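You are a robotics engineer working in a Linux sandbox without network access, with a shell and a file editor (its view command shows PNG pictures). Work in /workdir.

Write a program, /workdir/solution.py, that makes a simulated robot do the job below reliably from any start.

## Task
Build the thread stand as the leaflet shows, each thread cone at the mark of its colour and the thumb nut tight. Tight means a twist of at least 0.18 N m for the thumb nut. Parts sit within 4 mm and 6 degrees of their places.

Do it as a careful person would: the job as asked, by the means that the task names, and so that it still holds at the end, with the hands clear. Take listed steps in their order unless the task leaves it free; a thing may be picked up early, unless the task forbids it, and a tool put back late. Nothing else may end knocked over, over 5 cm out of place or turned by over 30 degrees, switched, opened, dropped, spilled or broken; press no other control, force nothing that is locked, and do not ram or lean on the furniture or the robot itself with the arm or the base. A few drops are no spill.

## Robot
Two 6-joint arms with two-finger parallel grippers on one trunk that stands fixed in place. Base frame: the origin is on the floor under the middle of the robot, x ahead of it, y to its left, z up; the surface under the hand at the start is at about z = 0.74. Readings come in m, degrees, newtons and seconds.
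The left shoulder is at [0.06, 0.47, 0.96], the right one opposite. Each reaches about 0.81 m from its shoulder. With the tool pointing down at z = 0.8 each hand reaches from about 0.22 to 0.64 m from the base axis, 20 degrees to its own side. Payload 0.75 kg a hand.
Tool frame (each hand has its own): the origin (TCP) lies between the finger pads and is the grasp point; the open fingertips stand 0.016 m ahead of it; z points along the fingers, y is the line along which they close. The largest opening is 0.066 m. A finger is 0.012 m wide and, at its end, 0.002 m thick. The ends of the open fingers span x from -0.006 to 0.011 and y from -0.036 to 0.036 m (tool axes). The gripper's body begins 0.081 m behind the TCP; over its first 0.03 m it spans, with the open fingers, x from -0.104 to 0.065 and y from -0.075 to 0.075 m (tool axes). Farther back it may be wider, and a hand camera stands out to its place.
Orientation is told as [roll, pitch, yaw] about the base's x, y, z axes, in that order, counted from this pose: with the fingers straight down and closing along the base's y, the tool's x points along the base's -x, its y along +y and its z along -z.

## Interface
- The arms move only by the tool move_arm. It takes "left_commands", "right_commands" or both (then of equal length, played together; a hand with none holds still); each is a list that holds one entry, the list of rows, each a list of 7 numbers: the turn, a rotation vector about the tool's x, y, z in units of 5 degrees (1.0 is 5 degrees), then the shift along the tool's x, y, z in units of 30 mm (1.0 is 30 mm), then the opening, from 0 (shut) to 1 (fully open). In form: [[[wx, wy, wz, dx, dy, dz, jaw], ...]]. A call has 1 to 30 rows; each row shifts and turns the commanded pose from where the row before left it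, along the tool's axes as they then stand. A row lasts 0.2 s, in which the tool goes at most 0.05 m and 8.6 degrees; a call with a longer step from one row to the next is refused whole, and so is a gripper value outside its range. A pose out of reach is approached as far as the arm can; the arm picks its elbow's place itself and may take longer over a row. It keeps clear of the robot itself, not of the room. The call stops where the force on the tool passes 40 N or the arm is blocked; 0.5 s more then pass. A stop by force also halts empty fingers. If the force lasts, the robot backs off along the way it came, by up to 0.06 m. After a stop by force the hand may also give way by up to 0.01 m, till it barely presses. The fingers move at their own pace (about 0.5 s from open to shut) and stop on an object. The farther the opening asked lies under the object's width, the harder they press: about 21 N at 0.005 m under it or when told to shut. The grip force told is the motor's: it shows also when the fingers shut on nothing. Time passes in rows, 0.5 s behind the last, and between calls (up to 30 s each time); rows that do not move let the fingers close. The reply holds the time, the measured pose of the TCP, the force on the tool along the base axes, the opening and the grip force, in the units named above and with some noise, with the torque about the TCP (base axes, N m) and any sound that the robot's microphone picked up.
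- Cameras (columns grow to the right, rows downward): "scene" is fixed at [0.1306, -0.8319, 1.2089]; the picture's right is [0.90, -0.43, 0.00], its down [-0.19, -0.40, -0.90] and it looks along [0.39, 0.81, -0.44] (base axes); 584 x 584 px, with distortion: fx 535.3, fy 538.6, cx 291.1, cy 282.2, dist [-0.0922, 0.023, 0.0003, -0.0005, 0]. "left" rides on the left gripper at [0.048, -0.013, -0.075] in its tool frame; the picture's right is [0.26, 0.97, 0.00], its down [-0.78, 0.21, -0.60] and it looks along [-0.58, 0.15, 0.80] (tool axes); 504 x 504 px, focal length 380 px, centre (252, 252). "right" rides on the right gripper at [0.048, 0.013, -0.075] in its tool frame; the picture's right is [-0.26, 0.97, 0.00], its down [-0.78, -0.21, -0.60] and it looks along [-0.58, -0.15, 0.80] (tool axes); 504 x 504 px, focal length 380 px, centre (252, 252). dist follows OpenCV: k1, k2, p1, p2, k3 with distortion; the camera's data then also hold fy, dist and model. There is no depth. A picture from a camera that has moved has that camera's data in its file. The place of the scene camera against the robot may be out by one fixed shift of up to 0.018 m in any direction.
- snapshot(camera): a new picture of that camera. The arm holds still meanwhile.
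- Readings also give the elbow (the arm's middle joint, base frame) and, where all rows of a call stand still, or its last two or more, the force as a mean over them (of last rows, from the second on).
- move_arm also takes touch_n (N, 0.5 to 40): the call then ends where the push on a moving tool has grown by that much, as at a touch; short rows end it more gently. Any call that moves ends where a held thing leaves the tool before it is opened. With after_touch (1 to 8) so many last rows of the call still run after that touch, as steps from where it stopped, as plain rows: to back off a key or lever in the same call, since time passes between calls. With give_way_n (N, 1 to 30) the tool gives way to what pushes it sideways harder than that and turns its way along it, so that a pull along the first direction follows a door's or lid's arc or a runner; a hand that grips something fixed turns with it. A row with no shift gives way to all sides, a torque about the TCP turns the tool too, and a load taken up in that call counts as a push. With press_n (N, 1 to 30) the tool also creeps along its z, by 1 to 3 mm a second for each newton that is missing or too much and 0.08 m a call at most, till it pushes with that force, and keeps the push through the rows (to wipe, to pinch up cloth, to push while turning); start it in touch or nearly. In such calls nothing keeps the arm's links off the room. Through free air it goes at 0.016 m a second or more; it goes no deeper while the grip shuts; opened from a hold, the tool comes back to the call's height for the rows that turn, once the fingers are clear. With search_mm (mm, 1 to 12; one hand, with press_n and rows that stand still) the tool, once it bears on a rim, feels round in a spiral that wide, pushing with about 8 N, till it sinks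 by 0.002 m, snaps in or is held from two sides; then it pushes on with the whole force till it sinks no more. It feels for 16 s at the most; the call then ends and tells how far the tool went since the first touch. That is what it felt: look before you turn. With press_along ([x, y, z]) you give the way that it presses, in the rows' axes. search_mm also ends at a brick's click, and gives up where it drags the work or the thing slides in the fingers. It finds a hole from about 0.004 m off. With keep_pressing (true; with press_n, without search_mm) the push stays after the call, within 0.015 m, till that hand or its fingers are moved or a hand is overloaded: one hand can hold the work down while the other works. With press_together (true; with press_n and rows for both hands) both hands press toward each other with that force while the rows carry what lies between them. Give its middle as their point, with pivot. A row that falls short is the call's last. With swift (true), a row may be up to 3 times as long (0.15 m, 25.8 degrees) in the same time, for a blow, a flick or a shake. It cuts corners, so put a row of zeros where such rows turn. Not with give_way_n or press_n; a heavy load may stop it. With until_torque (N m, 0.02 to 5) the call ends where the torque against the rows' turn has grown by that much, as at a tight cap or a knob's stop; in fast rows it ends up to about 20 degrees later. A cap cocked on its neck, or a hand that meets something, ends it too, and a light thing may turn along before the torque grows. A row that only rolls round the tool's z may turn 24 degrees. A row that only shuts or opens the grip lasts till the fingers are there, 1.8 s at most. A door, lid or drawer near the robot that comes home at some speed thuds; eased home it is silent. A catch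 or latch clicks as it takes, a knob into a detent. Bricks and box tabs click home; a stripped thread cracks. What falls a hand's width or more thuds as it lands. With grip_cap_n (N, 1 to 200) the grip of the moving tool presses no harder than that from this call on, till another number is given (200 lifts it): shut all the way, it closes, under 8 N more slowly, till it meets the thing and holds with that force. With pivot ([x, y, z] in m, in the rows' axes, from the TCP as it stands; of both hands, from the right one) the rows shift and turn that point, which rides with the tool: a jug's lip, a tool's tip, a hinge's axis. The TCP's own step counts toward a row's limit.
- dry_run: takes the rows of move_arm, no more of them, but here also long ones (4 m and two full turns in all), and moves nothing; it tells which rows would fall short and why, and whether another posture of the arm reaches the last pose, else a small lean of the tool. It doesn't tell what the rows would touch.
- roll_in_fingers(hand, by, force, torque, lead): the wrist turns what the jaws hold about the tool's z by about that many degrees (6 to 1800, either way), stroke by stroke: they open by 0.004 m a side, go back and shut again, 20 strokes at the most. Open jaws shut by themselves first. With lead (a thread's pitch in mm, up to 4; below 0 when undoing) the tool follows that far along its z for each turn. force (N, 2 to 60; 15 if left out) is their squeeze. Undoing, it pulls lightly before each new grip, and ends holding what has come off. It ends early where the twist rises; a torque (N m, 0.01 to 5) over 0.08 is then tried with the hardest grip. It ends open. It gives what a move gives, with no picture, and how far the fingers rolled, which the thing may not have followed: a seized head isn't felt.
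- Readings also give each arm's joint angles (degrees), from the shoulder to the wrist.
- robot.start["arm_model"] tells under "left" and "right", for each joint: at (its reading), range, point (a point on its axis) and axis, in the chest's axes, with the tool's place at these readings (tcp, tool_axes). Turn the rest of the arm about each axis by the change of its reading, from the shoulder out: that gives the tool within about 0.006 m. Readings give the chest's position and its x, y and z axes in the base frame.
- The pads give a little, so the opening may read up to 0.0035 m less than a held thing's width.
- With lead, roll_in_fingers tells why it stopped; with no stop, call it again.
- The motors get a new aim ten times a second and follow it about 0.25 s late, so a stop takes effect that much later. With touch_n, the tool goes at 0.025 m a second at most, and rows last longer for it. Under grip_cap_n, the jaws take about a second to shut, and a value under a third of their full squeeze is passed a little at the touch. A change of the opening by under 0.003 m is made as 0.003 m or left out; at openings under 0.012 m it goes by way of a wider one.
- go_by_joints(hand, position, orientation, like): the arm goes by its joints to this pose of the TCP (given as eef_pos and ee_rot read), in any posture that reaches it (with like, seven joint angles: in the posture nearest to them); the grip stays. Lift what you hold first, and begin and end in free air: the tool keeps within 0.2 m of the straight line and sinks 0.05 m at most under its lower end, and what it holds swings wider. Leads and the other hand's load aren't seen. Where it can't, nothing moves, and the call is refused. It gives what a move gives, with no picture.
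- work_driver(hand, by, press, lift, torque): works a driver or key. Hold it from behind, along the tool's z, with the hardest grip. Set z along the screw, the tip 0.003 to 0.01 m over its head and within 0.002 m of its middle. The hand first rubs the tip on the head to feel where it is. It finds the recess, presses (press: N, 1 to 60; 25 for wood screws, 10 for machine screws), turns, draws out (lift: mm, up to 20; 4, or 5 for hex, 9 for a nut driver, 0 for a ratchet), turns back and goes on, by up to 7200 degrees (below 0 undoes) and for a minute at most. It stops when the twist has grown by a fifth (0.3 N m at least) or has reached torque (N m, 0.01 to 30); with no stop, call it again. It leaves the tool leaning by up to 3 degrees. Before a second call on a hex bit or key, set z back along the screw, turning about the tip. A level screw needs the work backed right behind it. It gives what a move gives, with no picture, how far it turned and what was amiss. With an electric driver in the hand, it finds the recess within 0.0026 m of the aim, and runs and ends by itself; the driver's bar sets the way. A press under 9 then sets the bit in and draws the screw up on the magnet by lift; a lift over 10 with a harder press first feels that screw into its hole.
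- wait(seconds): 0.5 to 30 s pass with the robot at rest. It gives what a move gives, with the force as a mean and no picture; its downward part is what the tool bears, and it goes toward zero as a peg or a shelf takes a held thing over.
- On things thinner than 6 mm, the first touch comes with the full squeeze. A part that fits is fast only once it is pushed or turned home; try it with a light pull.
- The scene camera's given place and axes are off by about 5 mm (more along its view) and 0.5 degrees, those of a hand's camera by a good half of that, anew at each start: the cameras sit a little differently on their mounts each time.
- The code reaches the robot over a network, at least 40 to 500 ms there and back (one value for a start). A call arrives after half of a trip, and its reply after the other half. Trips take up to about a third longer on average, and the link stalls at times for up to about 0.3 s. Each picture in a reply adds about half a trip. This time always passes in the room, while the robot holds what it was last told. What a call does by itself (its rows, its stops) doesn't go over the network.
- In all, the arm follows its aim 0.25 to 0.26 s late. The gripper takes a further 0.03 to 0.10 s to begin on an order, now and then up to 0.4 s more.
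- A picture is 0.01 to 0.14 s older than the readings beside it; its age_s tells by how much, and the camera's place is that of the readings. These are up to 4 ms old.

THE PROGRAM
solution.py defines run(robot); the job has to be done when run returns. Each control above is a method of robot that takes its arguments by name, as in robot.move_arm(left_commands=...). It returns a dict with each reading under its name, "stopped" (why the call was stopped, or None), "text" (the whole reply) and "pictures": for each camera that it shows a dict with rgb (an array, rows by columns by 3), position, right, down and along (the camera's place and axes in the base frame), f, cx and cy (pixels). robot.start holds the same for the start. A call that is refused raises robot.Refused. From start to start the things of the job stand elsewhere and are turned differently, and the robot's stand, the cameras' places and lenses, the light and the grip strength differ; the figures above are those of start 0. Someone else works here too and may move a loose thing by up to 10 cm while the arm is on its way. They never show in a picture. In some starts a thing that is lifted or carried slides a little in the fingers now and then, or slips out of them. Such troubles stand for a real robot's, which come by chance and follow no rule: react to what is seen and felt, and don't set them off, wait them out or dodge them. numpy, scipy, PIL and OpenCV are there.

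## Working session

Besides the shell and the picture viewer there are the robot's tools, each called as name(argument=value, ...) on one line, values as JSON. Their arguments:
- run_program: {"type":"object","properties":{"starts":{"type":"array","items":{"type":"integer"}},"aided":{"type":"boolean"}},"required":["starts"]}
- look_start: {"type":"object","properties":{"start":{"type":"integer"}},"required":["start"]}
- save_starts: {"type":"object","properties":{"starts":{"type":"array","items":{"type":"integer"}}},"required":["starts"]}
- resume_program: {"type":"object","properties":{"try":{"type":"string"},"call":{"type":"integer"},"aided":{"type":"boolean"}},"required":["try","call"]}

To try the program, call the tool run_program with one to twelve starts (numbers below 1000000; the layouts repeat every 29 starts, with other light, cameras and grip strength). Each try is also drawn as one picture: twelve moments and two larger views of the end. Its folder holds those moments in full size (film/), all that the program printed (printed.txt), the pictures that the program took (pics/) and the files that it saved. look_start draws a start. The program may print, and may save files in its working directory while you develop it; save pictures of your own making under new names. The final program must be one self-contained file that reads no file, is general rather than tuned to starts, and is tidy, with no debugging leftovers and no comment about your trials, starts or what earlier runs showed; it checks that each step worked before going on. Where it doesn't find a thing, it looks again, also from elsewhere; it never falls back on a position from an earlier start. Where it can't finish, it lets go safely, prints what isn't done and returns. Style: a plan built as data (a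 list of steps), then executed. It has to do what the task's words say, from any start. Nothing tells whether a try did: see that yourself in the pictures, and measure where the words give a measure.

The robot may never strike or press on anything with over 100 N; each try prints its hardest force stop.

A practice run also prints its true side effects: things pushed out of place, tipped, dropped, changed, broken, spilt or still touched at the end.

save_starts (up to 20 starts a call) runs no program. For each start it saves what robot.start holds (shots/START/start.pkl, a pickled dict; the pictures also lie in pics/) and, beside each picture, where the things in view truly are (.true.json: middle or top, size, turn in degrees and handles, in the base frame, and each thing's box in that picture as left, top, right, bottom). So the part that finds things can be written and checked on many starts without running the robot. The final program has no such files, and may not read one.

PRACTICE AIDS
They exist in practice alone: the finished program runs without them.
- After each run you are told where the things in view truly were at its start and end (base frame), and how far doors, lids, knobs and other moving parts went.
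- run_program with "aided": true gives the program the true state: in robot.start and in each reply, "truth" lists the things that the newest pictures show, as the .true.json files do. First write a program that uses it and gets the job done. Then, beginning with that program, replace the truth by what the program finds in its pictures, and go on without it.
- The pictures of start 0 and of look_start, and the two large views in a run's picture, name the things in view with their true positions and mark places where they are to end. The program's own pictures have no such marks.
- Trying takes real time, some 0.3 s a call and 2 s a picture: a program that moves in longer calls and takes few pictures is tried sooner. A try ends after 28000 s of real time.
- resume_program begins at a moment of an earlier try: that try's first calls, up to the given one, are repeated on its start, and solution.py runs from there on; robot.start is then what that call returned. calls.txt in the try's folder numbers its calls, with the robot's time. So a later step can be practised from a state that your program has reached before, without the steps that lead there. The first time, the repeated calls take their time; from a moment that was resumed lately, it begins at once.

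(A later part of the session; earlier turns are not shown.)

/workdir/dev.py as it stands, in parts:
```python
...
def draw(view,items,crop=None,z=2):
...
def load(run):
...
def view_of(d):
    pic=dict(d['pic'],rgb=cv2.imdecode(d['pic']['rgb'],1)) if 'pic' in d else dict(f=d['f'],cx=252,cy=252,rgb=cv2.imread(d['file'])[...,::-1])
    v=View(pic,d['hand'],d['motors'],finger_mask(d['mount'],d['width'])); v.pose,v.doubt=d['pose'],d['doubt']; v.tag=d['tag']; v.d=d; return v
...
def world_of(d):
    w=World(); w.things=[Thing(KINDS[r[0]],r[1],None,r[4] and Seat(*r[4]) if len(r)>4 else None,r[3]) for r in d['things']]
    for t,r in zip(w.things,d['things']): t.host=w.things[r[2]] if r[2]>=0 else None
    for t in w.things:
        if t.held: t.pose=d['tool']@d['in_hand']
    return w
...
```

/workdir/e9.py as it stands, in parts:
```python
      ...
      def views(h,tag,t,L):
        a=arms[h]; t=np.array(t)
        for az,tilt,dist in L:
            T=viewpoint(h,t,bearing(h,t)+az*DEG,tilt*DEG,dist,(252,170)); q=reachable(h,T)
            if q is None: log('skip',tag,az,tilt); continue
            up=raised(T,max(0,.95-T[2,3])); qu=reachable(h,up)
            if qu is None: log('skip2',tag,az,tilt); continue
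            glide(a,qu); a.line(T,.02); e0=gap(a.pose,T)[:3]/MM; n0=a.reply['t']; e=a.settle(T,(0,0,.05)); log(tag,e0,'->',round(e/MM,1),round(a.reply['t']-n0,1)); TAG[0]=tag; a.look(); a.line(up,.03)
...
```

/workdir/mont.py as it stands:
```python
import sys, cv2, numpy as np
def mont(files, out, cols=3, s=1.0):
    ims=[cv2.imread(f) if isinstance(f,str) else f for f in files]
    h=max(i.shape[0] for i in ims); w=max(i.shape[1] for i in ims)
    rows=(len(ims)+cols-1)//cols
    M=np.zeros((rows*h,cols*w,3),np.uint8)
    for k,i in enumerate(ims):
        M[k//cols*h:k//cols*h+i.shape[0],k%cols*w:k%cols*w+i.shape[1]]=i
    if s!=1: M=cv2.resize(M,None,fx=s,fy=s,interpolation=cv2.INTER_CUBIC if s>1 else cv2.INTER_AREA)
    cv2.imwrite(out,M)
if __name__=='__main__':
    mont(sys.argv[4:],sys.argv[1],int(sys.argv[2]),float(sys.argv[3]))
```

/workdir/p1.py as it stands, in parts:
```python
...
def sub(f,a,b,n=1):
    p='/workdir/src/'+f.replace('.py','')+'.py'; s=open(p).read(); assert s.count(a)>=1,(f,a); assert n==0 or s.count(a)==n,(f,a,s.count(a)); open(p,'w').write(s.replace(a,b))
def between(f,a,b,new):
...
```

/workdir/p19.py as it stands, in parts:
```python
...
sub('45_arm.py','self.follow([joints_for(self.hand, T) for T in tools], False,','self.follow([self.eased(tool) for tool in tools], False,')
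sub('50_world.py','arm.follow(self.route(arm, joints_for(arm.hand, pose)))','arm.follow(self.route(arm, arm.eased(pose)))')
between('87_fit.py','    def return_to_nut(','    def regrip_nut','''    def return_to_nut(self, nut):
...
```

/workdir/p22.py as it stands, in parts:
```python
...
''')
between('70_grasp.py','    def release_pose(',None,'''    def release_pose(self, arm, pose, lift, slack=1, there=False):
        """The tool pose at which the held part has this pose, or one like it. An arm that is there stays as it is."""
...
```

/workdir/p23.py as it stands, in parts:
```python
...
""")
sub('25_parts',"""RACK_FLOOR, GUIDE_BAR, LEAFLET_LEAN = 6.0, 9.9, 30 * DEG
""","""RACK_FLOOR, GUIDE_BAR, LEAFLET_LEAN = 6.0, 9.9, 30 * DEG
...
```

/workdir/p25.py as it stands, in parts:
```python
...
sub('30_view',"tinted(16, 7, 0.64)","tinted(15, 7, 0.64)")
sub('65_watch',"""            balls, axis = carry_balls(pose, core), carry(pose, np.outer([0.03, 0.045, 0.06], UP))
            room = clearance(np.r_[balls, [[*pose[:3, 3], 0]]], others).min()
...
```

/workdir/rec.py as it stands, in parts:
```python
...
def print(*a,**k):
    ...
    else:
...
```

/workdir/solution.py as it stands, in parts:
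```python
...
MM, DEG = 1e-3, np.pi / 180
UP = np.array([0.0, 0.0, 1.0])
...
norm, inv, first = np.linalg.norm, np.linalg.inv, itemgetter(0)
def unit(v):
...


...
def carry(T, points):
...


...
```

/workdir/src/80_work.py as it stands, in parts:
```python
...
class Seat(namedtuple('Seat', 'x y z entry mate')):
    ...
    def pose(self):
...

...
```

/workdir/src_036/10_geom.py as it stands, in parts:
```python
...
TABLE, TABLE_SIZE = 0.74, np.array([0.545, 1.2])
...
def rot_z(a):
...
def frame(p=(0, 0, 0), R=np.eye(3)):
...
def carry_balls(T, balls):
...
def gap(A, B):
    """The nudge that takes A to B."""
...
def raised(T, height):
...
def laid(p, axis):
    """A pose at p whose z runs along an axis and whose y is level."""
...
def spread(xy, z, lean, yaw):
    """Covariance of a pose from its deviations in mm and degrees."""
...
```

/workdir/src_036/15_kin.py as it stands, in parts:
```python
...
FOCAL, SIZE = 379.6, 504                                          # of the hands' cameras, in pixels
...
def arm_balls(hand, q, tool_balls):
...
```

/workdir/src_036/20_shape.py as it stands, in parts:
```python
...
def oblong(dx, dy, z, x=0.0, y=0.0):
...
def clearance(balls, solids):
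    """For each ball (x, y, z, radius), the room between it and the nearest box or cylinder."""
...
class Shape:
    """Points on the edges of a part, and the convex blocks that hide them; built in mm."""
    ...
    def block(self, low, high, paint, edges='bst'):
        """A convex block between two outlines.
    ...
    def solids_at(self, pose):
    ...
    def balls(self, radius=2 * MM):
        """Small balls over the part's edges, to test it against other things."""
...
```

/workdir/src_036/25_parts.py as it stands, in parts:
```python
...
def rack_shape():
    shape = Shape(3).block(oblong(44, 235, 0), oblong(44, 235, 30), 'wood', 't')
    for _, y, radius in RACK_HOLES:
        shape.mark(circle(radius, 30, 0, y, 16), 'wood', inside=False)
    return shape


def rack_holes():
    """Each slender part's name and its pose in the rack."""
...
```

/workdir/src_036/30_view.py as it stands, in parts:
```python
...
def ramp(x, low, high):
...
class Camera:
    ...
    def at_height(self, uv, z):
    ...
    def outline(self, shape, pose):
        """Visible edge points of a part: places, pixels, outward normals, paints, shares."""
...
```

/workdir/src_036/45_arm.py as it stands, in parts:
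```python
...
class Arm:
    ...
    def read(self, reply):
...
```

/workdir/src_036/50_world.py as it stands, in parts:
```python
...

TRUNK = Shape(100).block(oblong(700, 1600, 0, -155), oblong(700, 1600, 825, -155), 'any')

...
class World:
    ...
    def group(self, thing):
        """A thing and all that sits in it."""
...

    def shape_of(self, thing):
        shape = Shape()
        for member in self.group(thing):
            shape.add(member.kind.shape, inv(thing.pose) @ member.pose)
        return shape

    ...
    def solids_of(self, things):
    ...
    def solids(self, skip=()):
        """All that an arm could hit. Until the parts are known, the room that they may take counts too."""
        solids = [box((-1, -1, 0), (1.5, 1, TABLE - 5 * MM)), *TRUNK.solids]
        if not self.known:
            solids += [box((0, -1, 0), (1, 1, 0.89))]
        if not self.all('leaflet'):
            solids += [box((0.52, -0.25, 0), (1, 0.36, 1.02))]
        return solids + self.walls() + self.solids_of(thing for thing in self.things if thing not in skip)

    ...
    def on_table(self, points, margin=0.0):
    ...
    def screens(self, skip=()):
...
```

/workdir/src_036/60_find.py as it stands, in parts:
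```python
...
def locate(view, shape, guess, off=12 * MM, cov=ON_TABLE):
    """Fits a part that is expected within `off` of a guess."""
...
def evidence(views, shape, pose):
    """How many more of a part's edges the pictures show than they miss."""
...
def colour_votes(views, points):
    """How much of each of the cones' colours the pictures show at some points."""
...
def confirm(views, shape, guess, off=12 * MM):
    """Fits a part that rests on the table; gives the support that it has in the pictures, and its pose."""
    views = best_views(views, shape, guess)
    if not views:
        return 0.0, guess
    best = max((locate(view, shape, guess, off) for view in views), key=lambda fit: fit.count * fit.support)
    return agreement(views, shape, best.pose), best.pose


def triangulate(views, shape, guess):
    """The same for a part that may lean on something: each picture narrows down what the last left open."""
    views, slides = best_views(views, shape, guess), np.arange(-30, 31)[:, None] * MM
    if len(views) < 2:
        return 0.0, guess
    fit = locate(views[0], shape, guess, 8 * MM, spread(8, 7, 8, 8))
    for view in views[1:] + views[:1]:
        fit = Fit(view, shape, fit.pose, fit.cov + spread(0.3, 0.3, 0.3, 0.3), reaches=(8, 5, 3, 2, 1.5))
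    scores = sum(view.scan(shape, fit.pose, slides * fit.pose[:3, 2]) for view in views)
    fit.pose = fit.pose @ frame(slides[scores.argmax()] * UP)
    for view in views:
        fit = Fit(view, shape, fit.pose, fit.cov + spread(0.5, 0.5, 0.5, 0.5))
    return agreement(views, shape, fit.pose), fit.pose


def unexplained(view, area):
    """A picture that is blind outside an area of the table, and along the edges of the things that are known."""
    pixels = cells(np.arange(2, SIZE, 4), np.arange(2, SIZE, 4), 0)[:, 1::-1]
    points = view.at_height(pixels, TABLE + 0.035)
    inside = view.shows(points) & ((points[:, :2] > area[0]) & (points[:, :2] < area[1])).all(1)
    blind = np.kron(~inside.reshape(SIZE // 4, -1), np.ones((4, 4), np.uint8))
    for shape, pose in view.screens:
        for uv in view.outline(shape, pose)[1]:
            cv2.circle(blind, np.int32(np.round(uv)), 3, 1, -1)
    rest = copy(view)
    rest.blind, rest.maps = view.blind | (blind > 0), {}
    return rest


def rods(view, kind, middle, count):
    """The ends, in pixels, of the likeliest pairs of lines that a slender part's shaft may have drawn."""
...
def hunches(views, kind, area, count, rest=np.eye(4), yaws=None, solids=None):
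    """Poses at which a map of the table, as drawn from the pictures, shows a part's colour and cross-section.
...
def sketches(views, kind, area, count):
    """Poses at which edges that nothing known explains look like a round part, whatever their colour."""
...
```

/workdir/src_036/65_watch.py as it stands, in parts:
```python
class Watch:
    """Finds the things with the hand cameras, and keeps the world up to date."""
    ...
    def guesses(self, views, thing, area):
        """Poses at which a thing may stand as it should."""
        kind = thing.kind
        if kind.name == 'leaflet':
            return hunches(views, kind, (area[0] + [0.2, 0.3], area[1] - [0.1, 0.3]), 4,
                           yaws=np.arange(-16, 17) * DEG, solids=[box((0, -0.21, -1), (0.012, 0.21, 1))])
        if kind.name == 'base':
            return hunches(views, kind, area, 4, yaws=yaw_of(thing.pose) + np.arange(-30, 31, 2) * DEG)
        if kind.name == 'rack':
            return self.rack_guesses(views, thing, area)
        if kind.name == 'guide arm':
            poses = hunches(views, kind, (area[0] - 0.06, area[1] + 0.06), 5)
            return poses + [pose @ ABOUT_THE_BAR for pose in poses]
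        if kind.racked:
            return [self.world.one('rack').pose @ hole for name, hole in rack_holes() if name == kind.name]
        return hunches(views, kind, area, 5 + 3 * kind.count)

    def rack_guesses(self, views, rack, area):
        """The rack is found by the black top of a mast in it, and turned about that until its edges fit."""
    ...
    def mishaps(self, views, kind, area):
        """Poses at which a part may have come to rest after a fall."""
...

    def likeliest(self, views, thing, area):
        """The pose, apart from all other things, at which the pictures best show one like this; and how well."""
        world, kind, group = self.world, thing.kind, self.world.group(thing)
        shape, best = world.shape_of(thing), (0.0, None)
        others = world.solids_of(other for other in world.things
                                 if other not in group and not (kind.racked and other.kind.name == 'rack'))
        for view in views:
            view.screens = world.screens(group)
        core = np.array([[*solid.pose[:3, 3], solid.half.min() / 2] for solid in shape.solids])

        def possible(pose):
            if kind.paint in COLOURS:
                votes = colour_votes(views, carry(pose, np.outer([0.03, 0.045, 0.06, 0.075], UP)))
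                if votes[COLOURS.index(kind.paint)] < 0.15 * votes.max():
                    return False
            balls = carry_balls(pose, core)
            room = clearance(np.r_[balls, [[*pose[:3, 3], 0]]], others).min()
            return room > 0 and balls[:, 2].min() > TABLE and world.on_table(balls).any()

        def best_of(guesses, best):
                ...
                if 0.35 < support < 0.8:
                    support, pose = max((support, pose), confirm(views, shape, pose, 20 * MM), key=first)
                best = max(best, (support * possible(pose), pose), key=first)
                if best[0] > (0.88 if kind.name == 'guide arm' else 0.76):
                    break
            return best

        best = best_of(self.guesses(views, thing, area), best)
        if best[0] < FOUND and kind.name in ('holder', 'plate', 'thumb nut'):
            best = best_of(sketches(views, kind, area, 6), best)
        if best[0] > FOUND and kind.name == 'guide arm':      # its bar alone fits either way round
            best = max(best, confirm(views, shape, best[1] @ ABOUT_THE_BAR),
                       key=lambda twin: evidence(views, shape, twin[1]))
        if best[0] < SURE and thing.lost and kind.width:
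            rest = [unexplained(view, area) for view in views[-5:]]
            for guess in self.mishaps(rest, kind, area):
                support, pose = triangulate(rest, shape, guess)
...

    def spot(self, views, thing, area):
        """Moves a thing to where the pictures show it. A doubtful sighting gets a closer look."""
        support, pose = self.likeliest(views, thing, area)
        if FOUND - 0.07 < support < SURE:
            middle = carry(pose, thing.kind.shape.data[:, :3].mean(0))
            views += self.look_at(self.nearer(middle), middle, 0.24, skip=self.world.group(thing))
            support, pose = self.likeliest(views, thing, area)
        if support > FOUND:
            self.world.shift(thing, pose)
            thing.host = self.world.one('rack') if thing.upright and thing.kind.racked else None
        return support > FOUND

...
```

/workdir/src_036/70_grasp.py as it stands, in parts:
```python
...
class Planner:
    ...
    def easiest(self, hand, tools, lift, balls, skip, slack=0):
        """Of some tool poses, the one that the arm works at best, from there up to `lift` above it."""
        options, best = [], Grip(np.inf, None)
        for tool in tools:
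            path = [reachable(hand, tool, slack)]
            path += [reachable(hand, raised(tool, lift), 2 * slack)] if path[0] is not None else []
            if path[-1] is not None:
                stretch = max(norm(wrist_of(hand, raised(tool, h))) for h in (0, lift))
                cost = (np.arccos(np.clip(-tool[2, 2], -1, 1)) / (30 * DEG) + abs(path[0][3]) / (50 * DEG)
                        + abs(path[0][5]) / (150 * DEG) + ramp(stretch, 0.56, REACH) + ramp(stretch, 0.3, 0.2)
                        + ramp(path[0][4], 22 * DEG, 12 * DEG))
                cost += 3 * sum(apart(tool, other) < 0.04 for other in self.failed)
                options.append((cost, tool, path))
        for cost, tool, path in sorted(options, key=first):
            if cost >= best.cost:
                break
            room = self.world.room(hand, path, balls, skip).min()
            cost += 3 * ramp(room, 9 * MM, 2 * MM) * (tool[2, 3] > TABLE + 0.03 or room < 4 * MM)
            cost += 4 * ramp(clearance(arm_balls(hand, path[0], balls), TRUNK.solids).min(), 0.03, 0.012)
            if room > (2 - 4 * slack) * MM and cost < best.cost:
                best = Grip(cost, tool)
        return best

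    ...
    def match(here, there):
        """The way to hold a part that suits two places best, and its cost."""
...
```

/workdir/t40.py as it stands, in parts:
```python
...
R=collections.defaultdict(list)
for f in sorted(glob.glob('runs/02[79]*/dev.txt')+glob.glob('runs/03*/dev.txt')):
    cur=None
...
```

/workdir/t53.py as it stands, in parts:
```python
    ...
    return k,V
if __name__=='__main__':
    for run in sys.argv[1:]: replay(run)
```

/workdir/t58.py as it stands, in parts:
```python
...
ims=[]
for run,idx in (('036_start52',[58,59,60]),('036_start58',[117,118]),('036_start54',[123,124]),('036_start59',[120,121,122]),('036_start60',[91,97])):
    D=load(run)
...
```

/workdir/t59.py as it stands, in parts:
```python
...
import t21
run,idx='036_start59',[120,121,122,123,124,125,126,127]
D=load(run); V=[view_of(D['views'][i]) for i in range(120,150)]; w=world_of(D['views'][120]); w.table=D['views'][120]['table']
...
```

run_program(starts=[2])

```text
start 2: the program ran to its end; ended at 5 s after 86 calls; force stops 0; side effects: none; picture: runs/037_start2/film.png
truly, at the start (base frame, m): thread stand base middle [0.428, 0.052, 0.768], turned -95.0 degrees; spool pin middle [0.5, -0.181, 0.796], turned -95.0 degrees; spool plate middle [0.592, -0.229, 0.744], turned 170.0 degrees; cone holder middle [0.346, 0.276, 0.759], turned -141.0 degrees; blue thread cone middle [0.407, 0.387, 0.795], turned -112.0 degrees; spool pin middle [0.497, -0.216, 0.796], turned -95.0 degrees; spool plate middle [0.32, -0.351, 0.744], turned -124.0 degrees; orange thread cone middle [0.655, 0.321, 0.795], turned -128.0 degrees; spool pin middle [0.495, -0.251, 0.796], turned -95.0 degrees; spool plate middle [0.364, -0.178, 0.744], turned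 84.0 degrees; cone holder middle [0.249, 0.32, 0.759], turned -44.0 degrees; red thread cone middle [0.44, 0.289, 0.795], turned -139.0 degrees; spool pin middle [0.492, -0.285, 0.796], turned -95.0 degrees; spool plate middle [0.684, -0.259, 0.744], turned -34.0 degrees; cone holder middle [0.278, 0.248, 0.759], turned 97.0 degrees; green thread cone middle [0.57, 0.445, 0.795], turned -96.0 degrees
truly, at the end (base frame, m): thread stand base middle [0.428, 0.052, 0.768], turned -95.0 degrees; spool pin middle [0.5, -0.181, 0.796], turned -95.0 degrees; spool plate middle [0.592, -0.229, 0.744], turned 170.0 degrees; cone holder middle [0.346, 0.276, 0.759], turned -141.0 degrees; blue thread cone middle [0.407, 0.387, 0.795], turned -112.0 degrees; spool pin middle [0.497, -0.216, 0.796], turned -95.0 degrees; spool plate middle [0.32, -0.351, 0.744], turned -124.0 degrees; orange thread cone middle [0.655, 0.321, 0.795], turned -128.0 degrees; spool pin middle [0.495, -0.251, 0.796], turned -95.0 degrees; spool plate middle [0.364, -0.178, 0.744], turned 84.0 degrees; cone holder middle [0.249, 0.32, 0.759], turned -44.0 degrees; red thread cone middle [0.44, 0.289, 0.795], turned -139.0 degrees; spool pin middle [0.492, -0.285, 0.796], turned -95.0 degrees; spool plate middle [0.684, -0.259, 0.744], turned -34.0 degrees; cone holder middle [0.278, 0.248, 0.759], turned 97.0 degrees; green thread cone middle [0.57, 0.445, 0.795], turned -96.0 degrees
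0.76 0 0.22 left hand would fall short: row 3 (row 3: the arm would meet the robot's body; short by 0.011 m and 0.0 degrees; no clear posture reaches the last pose from here; it does with the tool turned by [-11.0, 11.0, 0.0] degrees about the base axes)
0.76 28 all ok left hand would fall short: row 1, 2, 3 (row 1: joint 6 at its end (1 is at the shoulder); short by 0.037 m and 34.0 degrees; no clear posture reaches the last pose from here; it does with the tool tu
0.76 50 all ok left hand would fall short: row 1, 2, 3 (row 1: joint 6 at its end (1 is at the shoulder); short by 0.033 m and 31.0 degrees; no clear posture reaches the last pose from here; it does with the tool tu
0.8 0 0.185 left hand would fall short: row 3 (row 3: the arm would meet the robot's body; short by 0.007 m and 0.0 degrees; no clear posture reaches the last pose from here)
0.8 28 all ok left hand would fall short: row 1, 2, 3 (row 1: joint 6 at its end (1 is at the shoulder); short by 0.037 m and 34.0 degrees; no clear posture reaches the last pose from here)
0.8 50 all ok left hand would fall short: row 1, 2, 3 (row 1: joint 6 at its end (1 is at the shoulder); short by 0.033 m and 31.0 degrees; no clear posture reaches the last pose from here)
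0.83 0 0.18 left hand would fall short: row 3 (row 3: the arm would meet the robot's body; short by 0.006 m and 0.0 degrees; no clear posture reaches the last pose from here)
0.83 28 all ok left hand would fall short: row 1, 2, 3 (row 1: joint 6 at its end (1 is at the shoulder); short by 0.037 m and 34.0 degrees; no clear posture reaches the last pose from here)
0.83 50 all ok left hand would fall short: row 1, 2, 3 (row 1: joint 6 at its end (1 is at the shoulder); short by 0.033 m and 31.0 degrees; no clear posture reaches the last pose from here)
0.86 0 all ok every row is in reach
0.86 28 all ok left hand would fall short: row 1, 2, 3 (row 1: joint 6 at its end (1 is at the shoulder); short by 0.037 m and 34.0 degrees; another posture of the arm reaches the last pose)
0.86 50 all ok left hand would fall short: row 1, 2, 3 (row 1: joint 6 at its end (1 is at the shoulder); short by 0.033 m and 31.0 degrees; another posture of the arm reaches the last pose)
```

```bash
cd /workdir && cat src/*.py > solution.py
cat > t63.py <<'E'
"""replays searches: python t63.py [RUN...]"""
from dev import *
import re
KNOWN={('036_start52',292):([527,-127,740],[0,0,1]),('036_start58',662):([435,-151,740],[0,0,1]),('036_start59',682):([469,-267,748],[-.37,.93,0]),('036_start59',735):([469,-267,748],[-.37,.93,0])}
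def searches(run):
    L=open(f'runs/{run}/dev.txt').read().split('\n'); out=[]
    for i,l in enumerate(L):
        m=re.match(r'\[(\d+)\] search (.*?) \[(.*)\]',l)
        if m:
            for l2 in L[i+1:]:
                m2=re.match(r'\[(\d+)\]\s+(found at \[(.*?)\] \[(.*?)\]|trouble in search)',l2)
                if m2:
                    f=lambda s:np.array(s.split(),float) if s else None
                    out.append((int(m[1]),int(m2[1]),m[2],f(m[3])*MM,f(m2[3]),f(m2[4]))); break
    return out
def replay(run,only=None):
    S=searches(run)
    if not S: return
    D=load(run)
    for a,b,name,last,p,ax in S:
        if only and not any(o in name for o in only): continue
        ds=[d for d in D['views'] if a<d.get('call',0)<=b]
        if not ds or ds[0].get('table') is None: continue
        if (run,a) in KNOWN: p,ax=map(np.array,KNOWN[run,a])
        w=world_of(ds[0]); w.table=ds[0]['table']
        th=min(w.all(name),key=lambda t:norm((t.place-last)[:2])); th.lost=True
        W=Watch(w,{},None); V=[]; res=[]; t0=time.time()
        for n,d in enumerate(ds[:12]):
            V.append(view_of(d)); span=.13 if n<5 else .3
            area=np.maximum(last[:2]-span,w.table[0]),np.minimum(last[:2]+span,w.table[1])
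            s,P=W.likeliest(V,th,area)
            mid=UP*th.kind.top/2
            e=-1 if P is None or p is None else norm(carry(P,mid)/MM-(p+unit(ax)*th.kind.top/2/MM))
            res.append('%.2f'%s+('' if s<.45 else '(%.0f)'%e))
            if s>SURE: break
        print(run,a,name,'lying' if ax is not None and ax[2]<.7 else '',len(ds),' '.join(res),'%.0fs'%(time.time()-t0),flush=True)
if __name__=='__main__':
    only=[a[1:] for a in sys.argv[1:] if a[0]=='+']
    for pat in [a for a in sys.argv[1:] if a[0]!='+']:
        for d in sorted(glob.glob(f'runs/{pat}*')):
            if os.path.exists(d+'/dev.txt') and ('_start' not in pat or d.endswith(pat)): replay(d[5:],only)
E
export OMP_NUM_THREADS=1; (python t63.py 036 > a.txt 2>&1 &) ; python t63.py 031 033 034 035 > b.txt 2>&1; sleep 5; cat a.txt b.txt
```

```text
036_start52 292 pin  3 0.27 0.56(135) 0.89(152) 20s
036_start53 224 pin lying 2 0.00 0.79(2) 9s
036_start53 306 pin lying 2 0.00 0.73(2) 9s
036_start53 316 pin lying 3 0.00 0.64(0) 0.66(0) 17s
036_start53 742 guide arm  1 0.95(0) 1s
036_start53 784 thumb nut  1 0.98(0) 0s
036_start54 462 holder  1 0.96(0) 0s
036_start54 467 holder  1 0.91(0) 0s
036_start54 692 upper mast lying 2 0.15 0.85(3) 11s
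036_start55 116 holder  1 0.85(0) 0s
036_start55 524 green cone  1 0.90(0) 0s
036_start58 100 plate  1 0.77(0) 0s
036_start58 662 lower mast  2 0.00 0.56(140) 12s
036_start59 451 holder  1 0.93(0) 0s
036_start59 682 lower mast lying 22 0.07 0.44 0.39 0.47(94) 0.59(83) 0.48(19) 0.32 0.27 0.32 0.31 0.31 0.06 111s
036_start59 735 lower mast lying 8 0.06 0.29 0.38 0.05 0.38 0.22 0.05 0.49(228) 74s
036_start60 462 holder lying 7 0.21 0.21 0.37 0.37 0.39 0.87(1) 28s
036_start61 342 plate  1 0.99(0) 0s
036_start61 584 green cone lying 2 0.20 0.71(3) 6s
036_start61 596 green cone lying 3 0.19 0.19 0.77(2) 6s
036_start61 625 green cone lying 2 0.12 0.73(2) 5s
036_start62 99 plate  1 0.81(0) 0s
036_start62 673 upper mast  2 0.58(0) 0.58(0) 11s
036_start62 689 upper mast  1 0.82(0) 0s
031_start12 64 plate  1 0.76(0) 0s
031_start13 839 thumb nut  22 0.04 0.00 0.00 0.00 0.00 0.00 0.16 0.16 0.14 0.00 0.00 0.00 55s
031_start13 901 thumb nut  22 0.07 0.05 0.05 0.05 0.05 0.00 0.13 0.13 0.13 0.13 0.13 0.13 54s
031_start16 192 rack  1 0.72(0) 18s
031_start17 381 holder  1 0.89(0) 0s
031_start17 693 guide arm  1 0.96(116) 1s
031_start17 697 guide arm  1 0.95(116) 1s
031_start20 833 blue cone  1 0.70(0) 0s
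031_start20 1135 guide arm  1 0.99(0) 1s
031_start21 86 guide arm  1 0.92(0) 1s
031_start21 464 holder  1 0.08 1s
031_start23 237 guide arm  22 0.00 0.29 0.23 0.23 0.31 0.18 0.24 0.09 0.37 0.37 0.00 0.00 52s
031_start23 290 guide arm  22 0.25 0.32 0.32 0.29 0.29 0.45 0.37 0.41 0.25 0.19 0.34 0.34 60s
031_start23 346 guide arm  22 0.00 0.21 0.21 0.09 0.09 0.00 0.22 0.22 0.22 0.32 0.00 0.37 54s
031_start25 151 base  6 0.00 0.00 0.00 0.00 0.00 0.00 2s
033_start0 349 plate  1 0.72(0) 1s
033_start13 67 guide arm  1 0.95(0) 1s
033_start13 596 green cone lying 2 0.21 0.75(3) 6s
033_start20 653 green cone  1 0.93(0) 0s
033_start21 647 red cone  1 0.87(0) 0s
033_start23 68 guide arm  1 0.92(0) 1s
033_start25 671 upper mast  1 0.89(0) 0s
033_start9 291 plate  1 0.69(0) 1s
034_start30 691 red cone  1 0.93(0) 0s
034_start32 473 holder  1 0.86(0) 0s
034_start34 65 guide arm  1 0.92(0) 1s
034_start37 146 holder  1 0.79(0) 0s
035_start41 529 green cone  1 0.93(0) 0s
035_start41 768 guide arm  1 1.00(0) 1s
035_start43 390 holder  1 0.94(0) 0s
```

```bash
cd /workdir && cat p1.py | head -20; cat > p28.py <<'E'
from p1 import sub,between
# slab: a soft limit for grips
sub('50_world',"solids = [box((-1, -1, 0), (1.5, 1, TABLE - 5 * MM)), *TRUNK.solids]",
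 "solids = [TABLE_TOP, *(TRUNK.solids if TRUNK not in skip else [])]")
sub('50_world',"TRUNK = Shape(100).block(oblong(700, 1600, 0, -155), oblong(700, 1600, 825, -155), 'any')",
 "TRUNK = Shape(100).block(oblong(700, 1600, 0, -155), oblong(700, 1600, 830, -155), 'any')     # with 20 mm to spare\n"
 "TABLE_TOP = box((-1, -1, 0), (1.5, 1, TABLE - 5 * MM))")
sub('70_grasp',"""            room = self.world.room(hand, path, balls, skip).min()
""","""            room = self.world.room(hand, path, balls, [TRUNK, *skip]).min()
            trunk = [clearance(arm_balls(hand, q, balls), TRUNK.solids).min() for q in path]
""")
sub('70_grasp',"""            cost += 4 * ramp(clearance(arm_balls(hand, path[0], balls), TRUNK.solids).min(), 0.03, 0.012)
            if room > (2 - 4 * slack) * MM and cost < best.cost:""",
"""            cost += 4 * ramp(trunk[0], 0.03, 0.012) + 12 * ramp(min(trunk), 0.008, -0.01)
            if min(room, min(trunk) + 0.012) > (2 - 4 * slack) * MM and cost < best.cost:""")
# the rack's top may be touched
sub('25_parts',"""    shape = Shape(3).block(oblong(44, 235, 0), oblong(44, 235, 30), 'wood', 't')
""","""    shape = Shape(3).block(oblong(44, 235, 0), oblong(44, 235, 30), 'wood', 't')
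    shape.solids = [box((-0.022, -0.1175, 0), (0.022, 0.1175, 0.025))]
""")
# the leaflet's print is no part
sub('60_find','''    """A picture that is blind outside an area of the table, and along the edges of the things that are known."""''',
 '''    """A picture that is blind outside an area of the table, on the leaflet and along the edges of known things."""''')
sub('60_find',"""    blind = np.kron(""","""    for shape, pose in view.screens:
        if shape is KINDS['leaflet'].shape:
            inside &= clearance(np.c_[view.at_height(pixels, TABLE), 0 * inside], shape.solids_at(pose)) > 0.01
    blind = np.kron(""")
sub('65_watch',"""        if kind.racked:
            return [self.world.one('rack').pose @ hole for name, hole in rack_holes() if name == kind.name]
        return""","""        if kind.racked:
            poses = [self.world.one('rack').pose @ hole for name, hole in rack_holes() if name == kind.name]
            tops = hunches(views, kind, area, 3, yaws=[0]) if kind.turns else []
            return poses + [top @ frame(R=rot_z(yaw)) for top in tops for yaw in np.arange(4) * np.pi / 8]
        return""")
sub('65_watch',"""        others = world.solids_of(other for other in world.things
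                                 if other not in group and not (kind.racked and other.kind.name == 'rack'))
""","")
sub('65_watch',"""            balls = carry_balls(pose, core)
            room = clearance(np.r_[balls, [[*pose[:3, 3], 0]]], others).min()
            return room > 0 and balls[:, 2].min() > TABLE and world.on_table(balls).any()
""","""            host, balls = world.host_at(kind, pose), carry_balls(pose, core)
            others = world.solids_of(other for other in world.things if other not in [host, *group])
            room = clearance(np.r_[balls, [[*pose[:3, 3], 0]]], others).min()
            borne = clearance(carry_balls(raised(pose, -0.012), rim), [TABLE_TOP, *others]).min() < 0
            return room > 0 and borne and balls[:, 2].min() > TABLE and world.on_table(balls).any()
""")
sub('65_watch',"""for solid in shape.solids])
""","""for solid in shape.solids])
        rim = shape.balls(MM)
""")
sub('65_watch',"kind.name in ('holder', 'plate', 'thumb nut')","kind.name in ('pin', 'holder', 'plate', 'thumb nut')")
sub('65_watch',"thing.host = self.world.one('rack') if thing.upright and thing.kind.racked else None","thing.host = self.world.host_at(thing.kind, pose)")
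sub('50_world',"""    def shape_of(""","""    def host_at(self, kind, pose):
        \"\"\"The rack, if a part with this pose stands in one of its holes.\"\"\"
        for rack, (_, hole) in product(self.all('rack'), rack_holes()):
            if kind.racked and pose[2, 2] > 0.9 and norm(gap(rack.pose @ hole, pose)[:3]) < 0.012:
                return rack

    def shape_of(""")
E
python p28.py; export OMP_NUM_THREADS=1; (python t63.py 036_start52 036_start53 036_start54 036_start58 036_start61 036_start62 033_start25 > a.txt 2>&1 &) ; python t63.py 036_start59 > b.txt 2>&1; sleep 5; cat a.txt b.txt
```

```text
import re
def sub(f,a,b,n=1):
    p='/workdir/src/'+f.replace('.py','')+'.py'; s=open(p).read(); assert s.count(a)>=1,(f,a); assert n==0 or s.count(a)==n,(f,a,s.count(a)); open(p,'w').write(s.replace(a,b))
def between(f,a,b,new):
    p='/workdir/src/'+f.replace('.py','')+'.py'; s=open(p).read(); i=s.index(a); j=s.index(b,i+1) if b else len(s); open(p,'w').write(s[:i]+new+s[j:])
036_start52 292 pin  3 0.82(10) 1s
036_start53 224 pin lying 2 0.32 0.79(2) 14s
036_start53 306 pin lying 2 0.32 0.73(2) 10s
036_start53 316 pin lying 3 0.29 0.64(0) 0.66(0) 22s
036_start53 742 guide arm  1 0.95(0) 1s
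036_start53 784 thumb nut  1 0.98(0) 0s
036_start54 462 holder  1 0.96(0) 0s
036_start54 467 holder  1 0.91(0) 0s
036_start54 692 upper mast lying 2 0.26 0.85(3) 11s
036_start58 100 plate  1 0.77(0) 0s
036_start58 662 lower mast  2 0.68(4) 0.71(4) 5s
036_start61 342 plate  1 0.99(0) 0s
036_start61 584 green cone lying 2 0.18 0.67(3) 5s
036_start61 596 green cone lying 3 0.15 0.15 0.91(4) 6s
036_start61 625 green cone lying 2 0.00 0.73(2) 5s
036_start62 99 plate  1 0.81(0) 0s
036_start62 673 upper mast  2 0.58(0) 0.58(0) 17s
036_start62 689 upper mast  1 0.82(0) 0s
036_start62 700 rack  1 0.74(0) 6s
033_start25 671 upper mast  1 0.89(0) 0s
036_start59 451 holder  1 0.93(0) 0s
036_start59 682 lower mast lying 22 0.25 0.23 0.19 0.27 0.15 0.48(19) 0.24 0.27 0.32 0.31 0.31 0.06 122s
036_start59 735 lower mast lying 8 0.10 0.23 0.29 0.20 0.20 0.22 0.22 0.34 79s
```

```bash
cd /workdir && cat > t59.py <<'E'
from dev import *
run='036_start59'; idx=[120,121,123,124,126,133,142,143]
D=load(run); V=[view_of(D['views'][i]) for i in idx]; w=world_of(D['views'][120]); w.table=D['views'][120]['table']
th=w.one('lower mast'); last=np.array([.5236,-.2846]); kind=th.kind
for v in V: v.screens=w.screens([th])
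area=np.maximum(last-.3,w.table[0]),np.minimum(last+.3,w.table[1])
ax=unit(np.array([-.375,.927,.025])); g=laid(np.array([.4404,-.2017,.7495])-.067*ax,ax)
rest=[unexplained(v,area) for v in V]
s,p=triangulate(rest,kind.shape,g); print(s,carry(p,UP*.067)/MM,p[:3,:3])
ims=[]
for i,v,v0 in zip(idx,rest,V):
    f=Fit(v,kind.shape,p,spread(2,1,.3,1)); print(i,'%.2f %d'%(f.support,f.count),round(v.outline(kind.shape,p)[4].sum()),[np.round(v.at_height(e.mean(0),TABLE+.012)[:2]/MM) for e in rods(v,kind,v.at_height([SIZE/2,SIZE/3],TABLE),3)])
    im=draw(v,[(kind.shape,f.pose)],z=2); im[cv2.resize(v.blind[::-1,::-1].astype('u1'),None,fx=2,fy=2)>0]//=2; ims.append(im)
mont(ims,'v/a.png',4,.5)
E
python t59.py
```

```text
0.6195437397622852 [ 440.809 -202.134  745.691] [[-0.005 -0.929 -0.371]
 [ 0.011 -0.371  0.929]
 [-1.     0.001  0.012]]
120 0.53 61 118 [array([ 447., -217.]), array([ 435., -189.]), array([ 517., -288.])]
121 0.99 35 36 [array([ 777., -197.]), array([ 777., -249.]), array([ 777., -168.])]
123 0.64 79 123 [array([ 451., -222.]), array([ 520., -259.]), array([ 522., -295.])]
124 0.81 76 94 [array([ 451., -222.]), array([ 438., -186.]), array([ 510., -234.])]
126 0.59 62 105 [array([ 447., -219.]), array([ 701., -206.]), array([ 456., -195.])]
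133 0.86 89 105 [array([ 448., -172.]), array([ 449., -224.]), array([ 518., -270.])]
142 0.64 47 75 [array([ 447., -218.]), array([ 434., -187.]), array([ 458., -243.])]
143 0.43 43 100 [array([ 448., -221.]), array([ 517., -282.]), array([ 435., -188.])]
```

View /workdir/v/a.png

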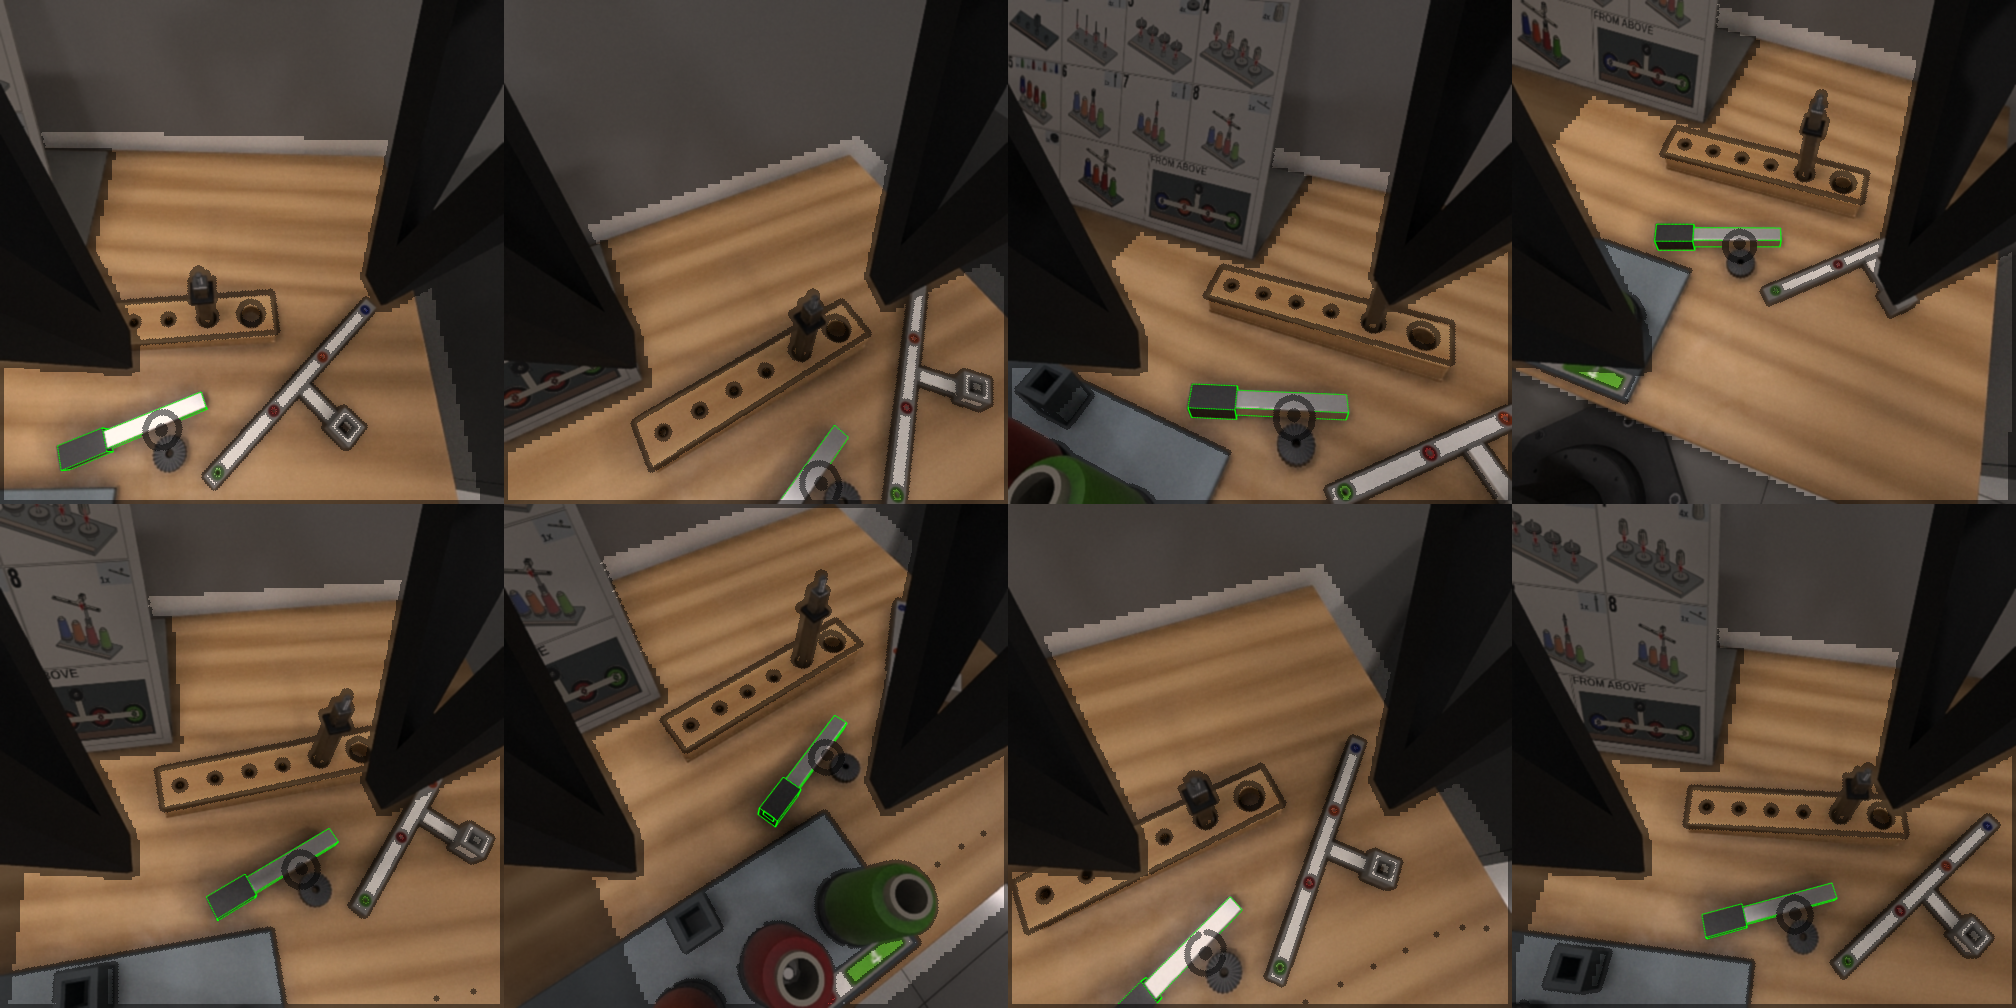

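```bash
cd /workdir && cat > p29.py <<'E'
from p1 import sub,between
between('65_watch',"    def likeliest(","    def spot(",'''    def possible(self, views, thing, pose, fallen=False):
        """Whether a thing may rest at a pose. If it fell there, it may have knocked loose parts aside."""
        world, kind, shape = self.world, thing.kind, self.world.shape_of(thing)
        if kind.paint in COLOURS:
            votes = colour_votes(views, carry(pose, np.outer([0.03, 0.045, 0.06, 0.075], UP)))
            if votes[COLOURS.index(kind.paint)] < 0.15 * votes.max():
                return False
        others = [other for other in world.things if other not in [world.host_at(kind, pose), *world.group(thing)]]
        firm = world.solids_of(other for other in others if not (fallen and other.loose))
        core = carry_balls(pose, np.array([[*solid.pose[:3, 3], solid.half.min() / 2] for solid in shape.solids]))
        sunk = carry_balls(raised(pose, -0.012), shape.balls(MM))
        return (clearance(np.r_[core, [[*pose[:3, 3], 0]]], firm).min() > 0
                and clearance(sunk, [TABLE_TOP, *world.solids_of(others)]).min() < 0
                and core[:, 2].min() > TABLE and world.on_table(core).any())

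    def likeliest(self, views, thing, area):
        """The pose, apart from all other things, at which the pictures best show one like this; and how well."""
        kind, shape, best = thing.kind, self.world.shape_of(thing), (0.0, None)
        for view in views:
            view.screens = self.world.screens(self.world.group(thing))

        def best_of(guesses, best):
            for guess in (guess for guess in guesses if self.possible(views, thing, guess)):
                support, pose = confirm(views, shape, guess)
                if 0.35 < support < 0.8:
                    support, pose = max((support, pose), confirm(views, shape, pose, 20 * MM), key=first)
                best = max(best, (support * self.possible(views, thing, pose), pose), key=first)
                if best[0] > (0.88 if kind.name == 'guide arm' else 0.76):
                    break
            return best

        best = best_of(self.guesses(views, thing, area), best)
        if best[0] < FOUND and kind.name in ('pin', 'holder', 'plate', 'thumb nut'):
            best = best_of(sketches(views, kind, area, 6), best)
        if best[0] > FOUND and kind.name == 'guide arm':      # its bar alone fits either way round
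            best = max(best, confirm(views, shape, best[1] @ ABOUT_THE_BAR),
                       key=lambda twin: evidence(views, shape, twin[1]))
        if best[0] < SURE and thing.lost and kind.width:
            rest = [unexplained(view, area) for view in views[-5:]]
            for guess in self.mishaps(rest, kind, area):
                support, pose = triangulate(rest, shape, guess)
                pose = pose if kind.turns else laid(pose[:3, 3], pose[:3, 2])
                best = max(best, ((support - 0.05) * self.possible(views, thing, pose, True), pose), key=first)
        return best

''')
sub('60_find',"""    if len(views) < 2:
        return 0.0, guess
    fit = locate(views[0], shape, guess, 8 * MM, spread(8, 7, 8, 8))
""","""    if not views:
        return 0.0, guess
    fit = locate(views[0], shape, guess, 8 * MM, spread(8, 7, 8, 8))
    if len(views) == 1:                           # worth a closer look at best
        return min(fit.support, FOUND), fit.pose
""")
sub('60_find',"rest.blind, rest.maps = view.blind | (blind > 0), {}","rest.blind, rest.maps, rest.lenience = view.blind | (blind > 0), {}, 0.45")
E
python p29.py; export OMP_NUM_THREADS=1; (python t63.py 036_start52 036_start53 036_start54 036_start58 036_start61 036_start62 033_start25 033_start13 > a.txt 2>&1 &) ; python t63.py 036_start59 036_start60 031_start13 > b.txt 2>&1; sleep 5; cat a.txt b.txt
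```

```text
036_start52 292 pin  3 0.82(10) 1s
036_start53 224 pin lying 2 0.50(3) 0.79(2) 11s
036_start53 306 pin lying 2 0.48(9) 0.73(2) 10s
036_start53 316 pin lying 3 0.44 0.64(0) 0.66(0) 20s
036_start53 742 guide arm  1 0.95(0) 1s
036_start53 784 thumb nut  1 0.98(0) 0s
036_start54 462 holder  1 0.96(0) 0s
036_start54 467 holder  1 0.91(0) 0s
036_start54 692 upper mast lying 2 0.50(3) 0.86(3) 12s
036_start58 100 plate  1 0.77(0) 0s
036_start58 662 lower mast  2 0.68(4) 0.71(4) 6s
036_start61 342 plate  1 0.99(0) 0s
036_start61 584 green cone lying 2 0.50(4) 0.68(3) 4s
036_start61 596 green cone lying 3 0.50(7) 0.50(7) 0.89(4) 6s
036_start61 625 green cone lying 2 0.50(3) 0.74(2) 4s
036_start62 99 plate  1 0.81(0) 0s
036_start62 673 upper mast  2 0.58(0) 0.58(0) 13s
036_start62 689 upper mast  1 0.82(0) 0s
036_start62 700 rack  1 0.74(0) 4s
033_start25 671 upper mast  1 0.89(0) 0s
033_start13 67 guide arm  1 0.95(0) 1s
033_start13 596 green cone lying 2 0.50(4) 0.76(3) 4s
036_start59 451 holder  1 0.93(0) 0s
036_start59 682 lower mast lying 22 0.50(8) 0.50(6) 0.19 0.77(5) 43s
036_start59 735 lower mast lying 8 0.50(8) 0.75(8) 15s
036_start60 462 holder lying 7 0.33 0.33 0.38 0.36 0.37 0.88(1) 30s
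031_start13 839 thumb nut  22 0.50(-1) 0.50(-1) 0.50(-1) 0.50(-1) 0.50(-1) 0.50(-1) 0.21 0.21 0.21 0.20 0.29 0.29 54s
031_start13 901 thumb nut  22 0.50(-1) 0.50(-1) 0.50(-1) 0.50(-1) 0.50(-1) 0.50(-1) 0.25 0.35 0.35 0.25 0.25 0.30 52s
```

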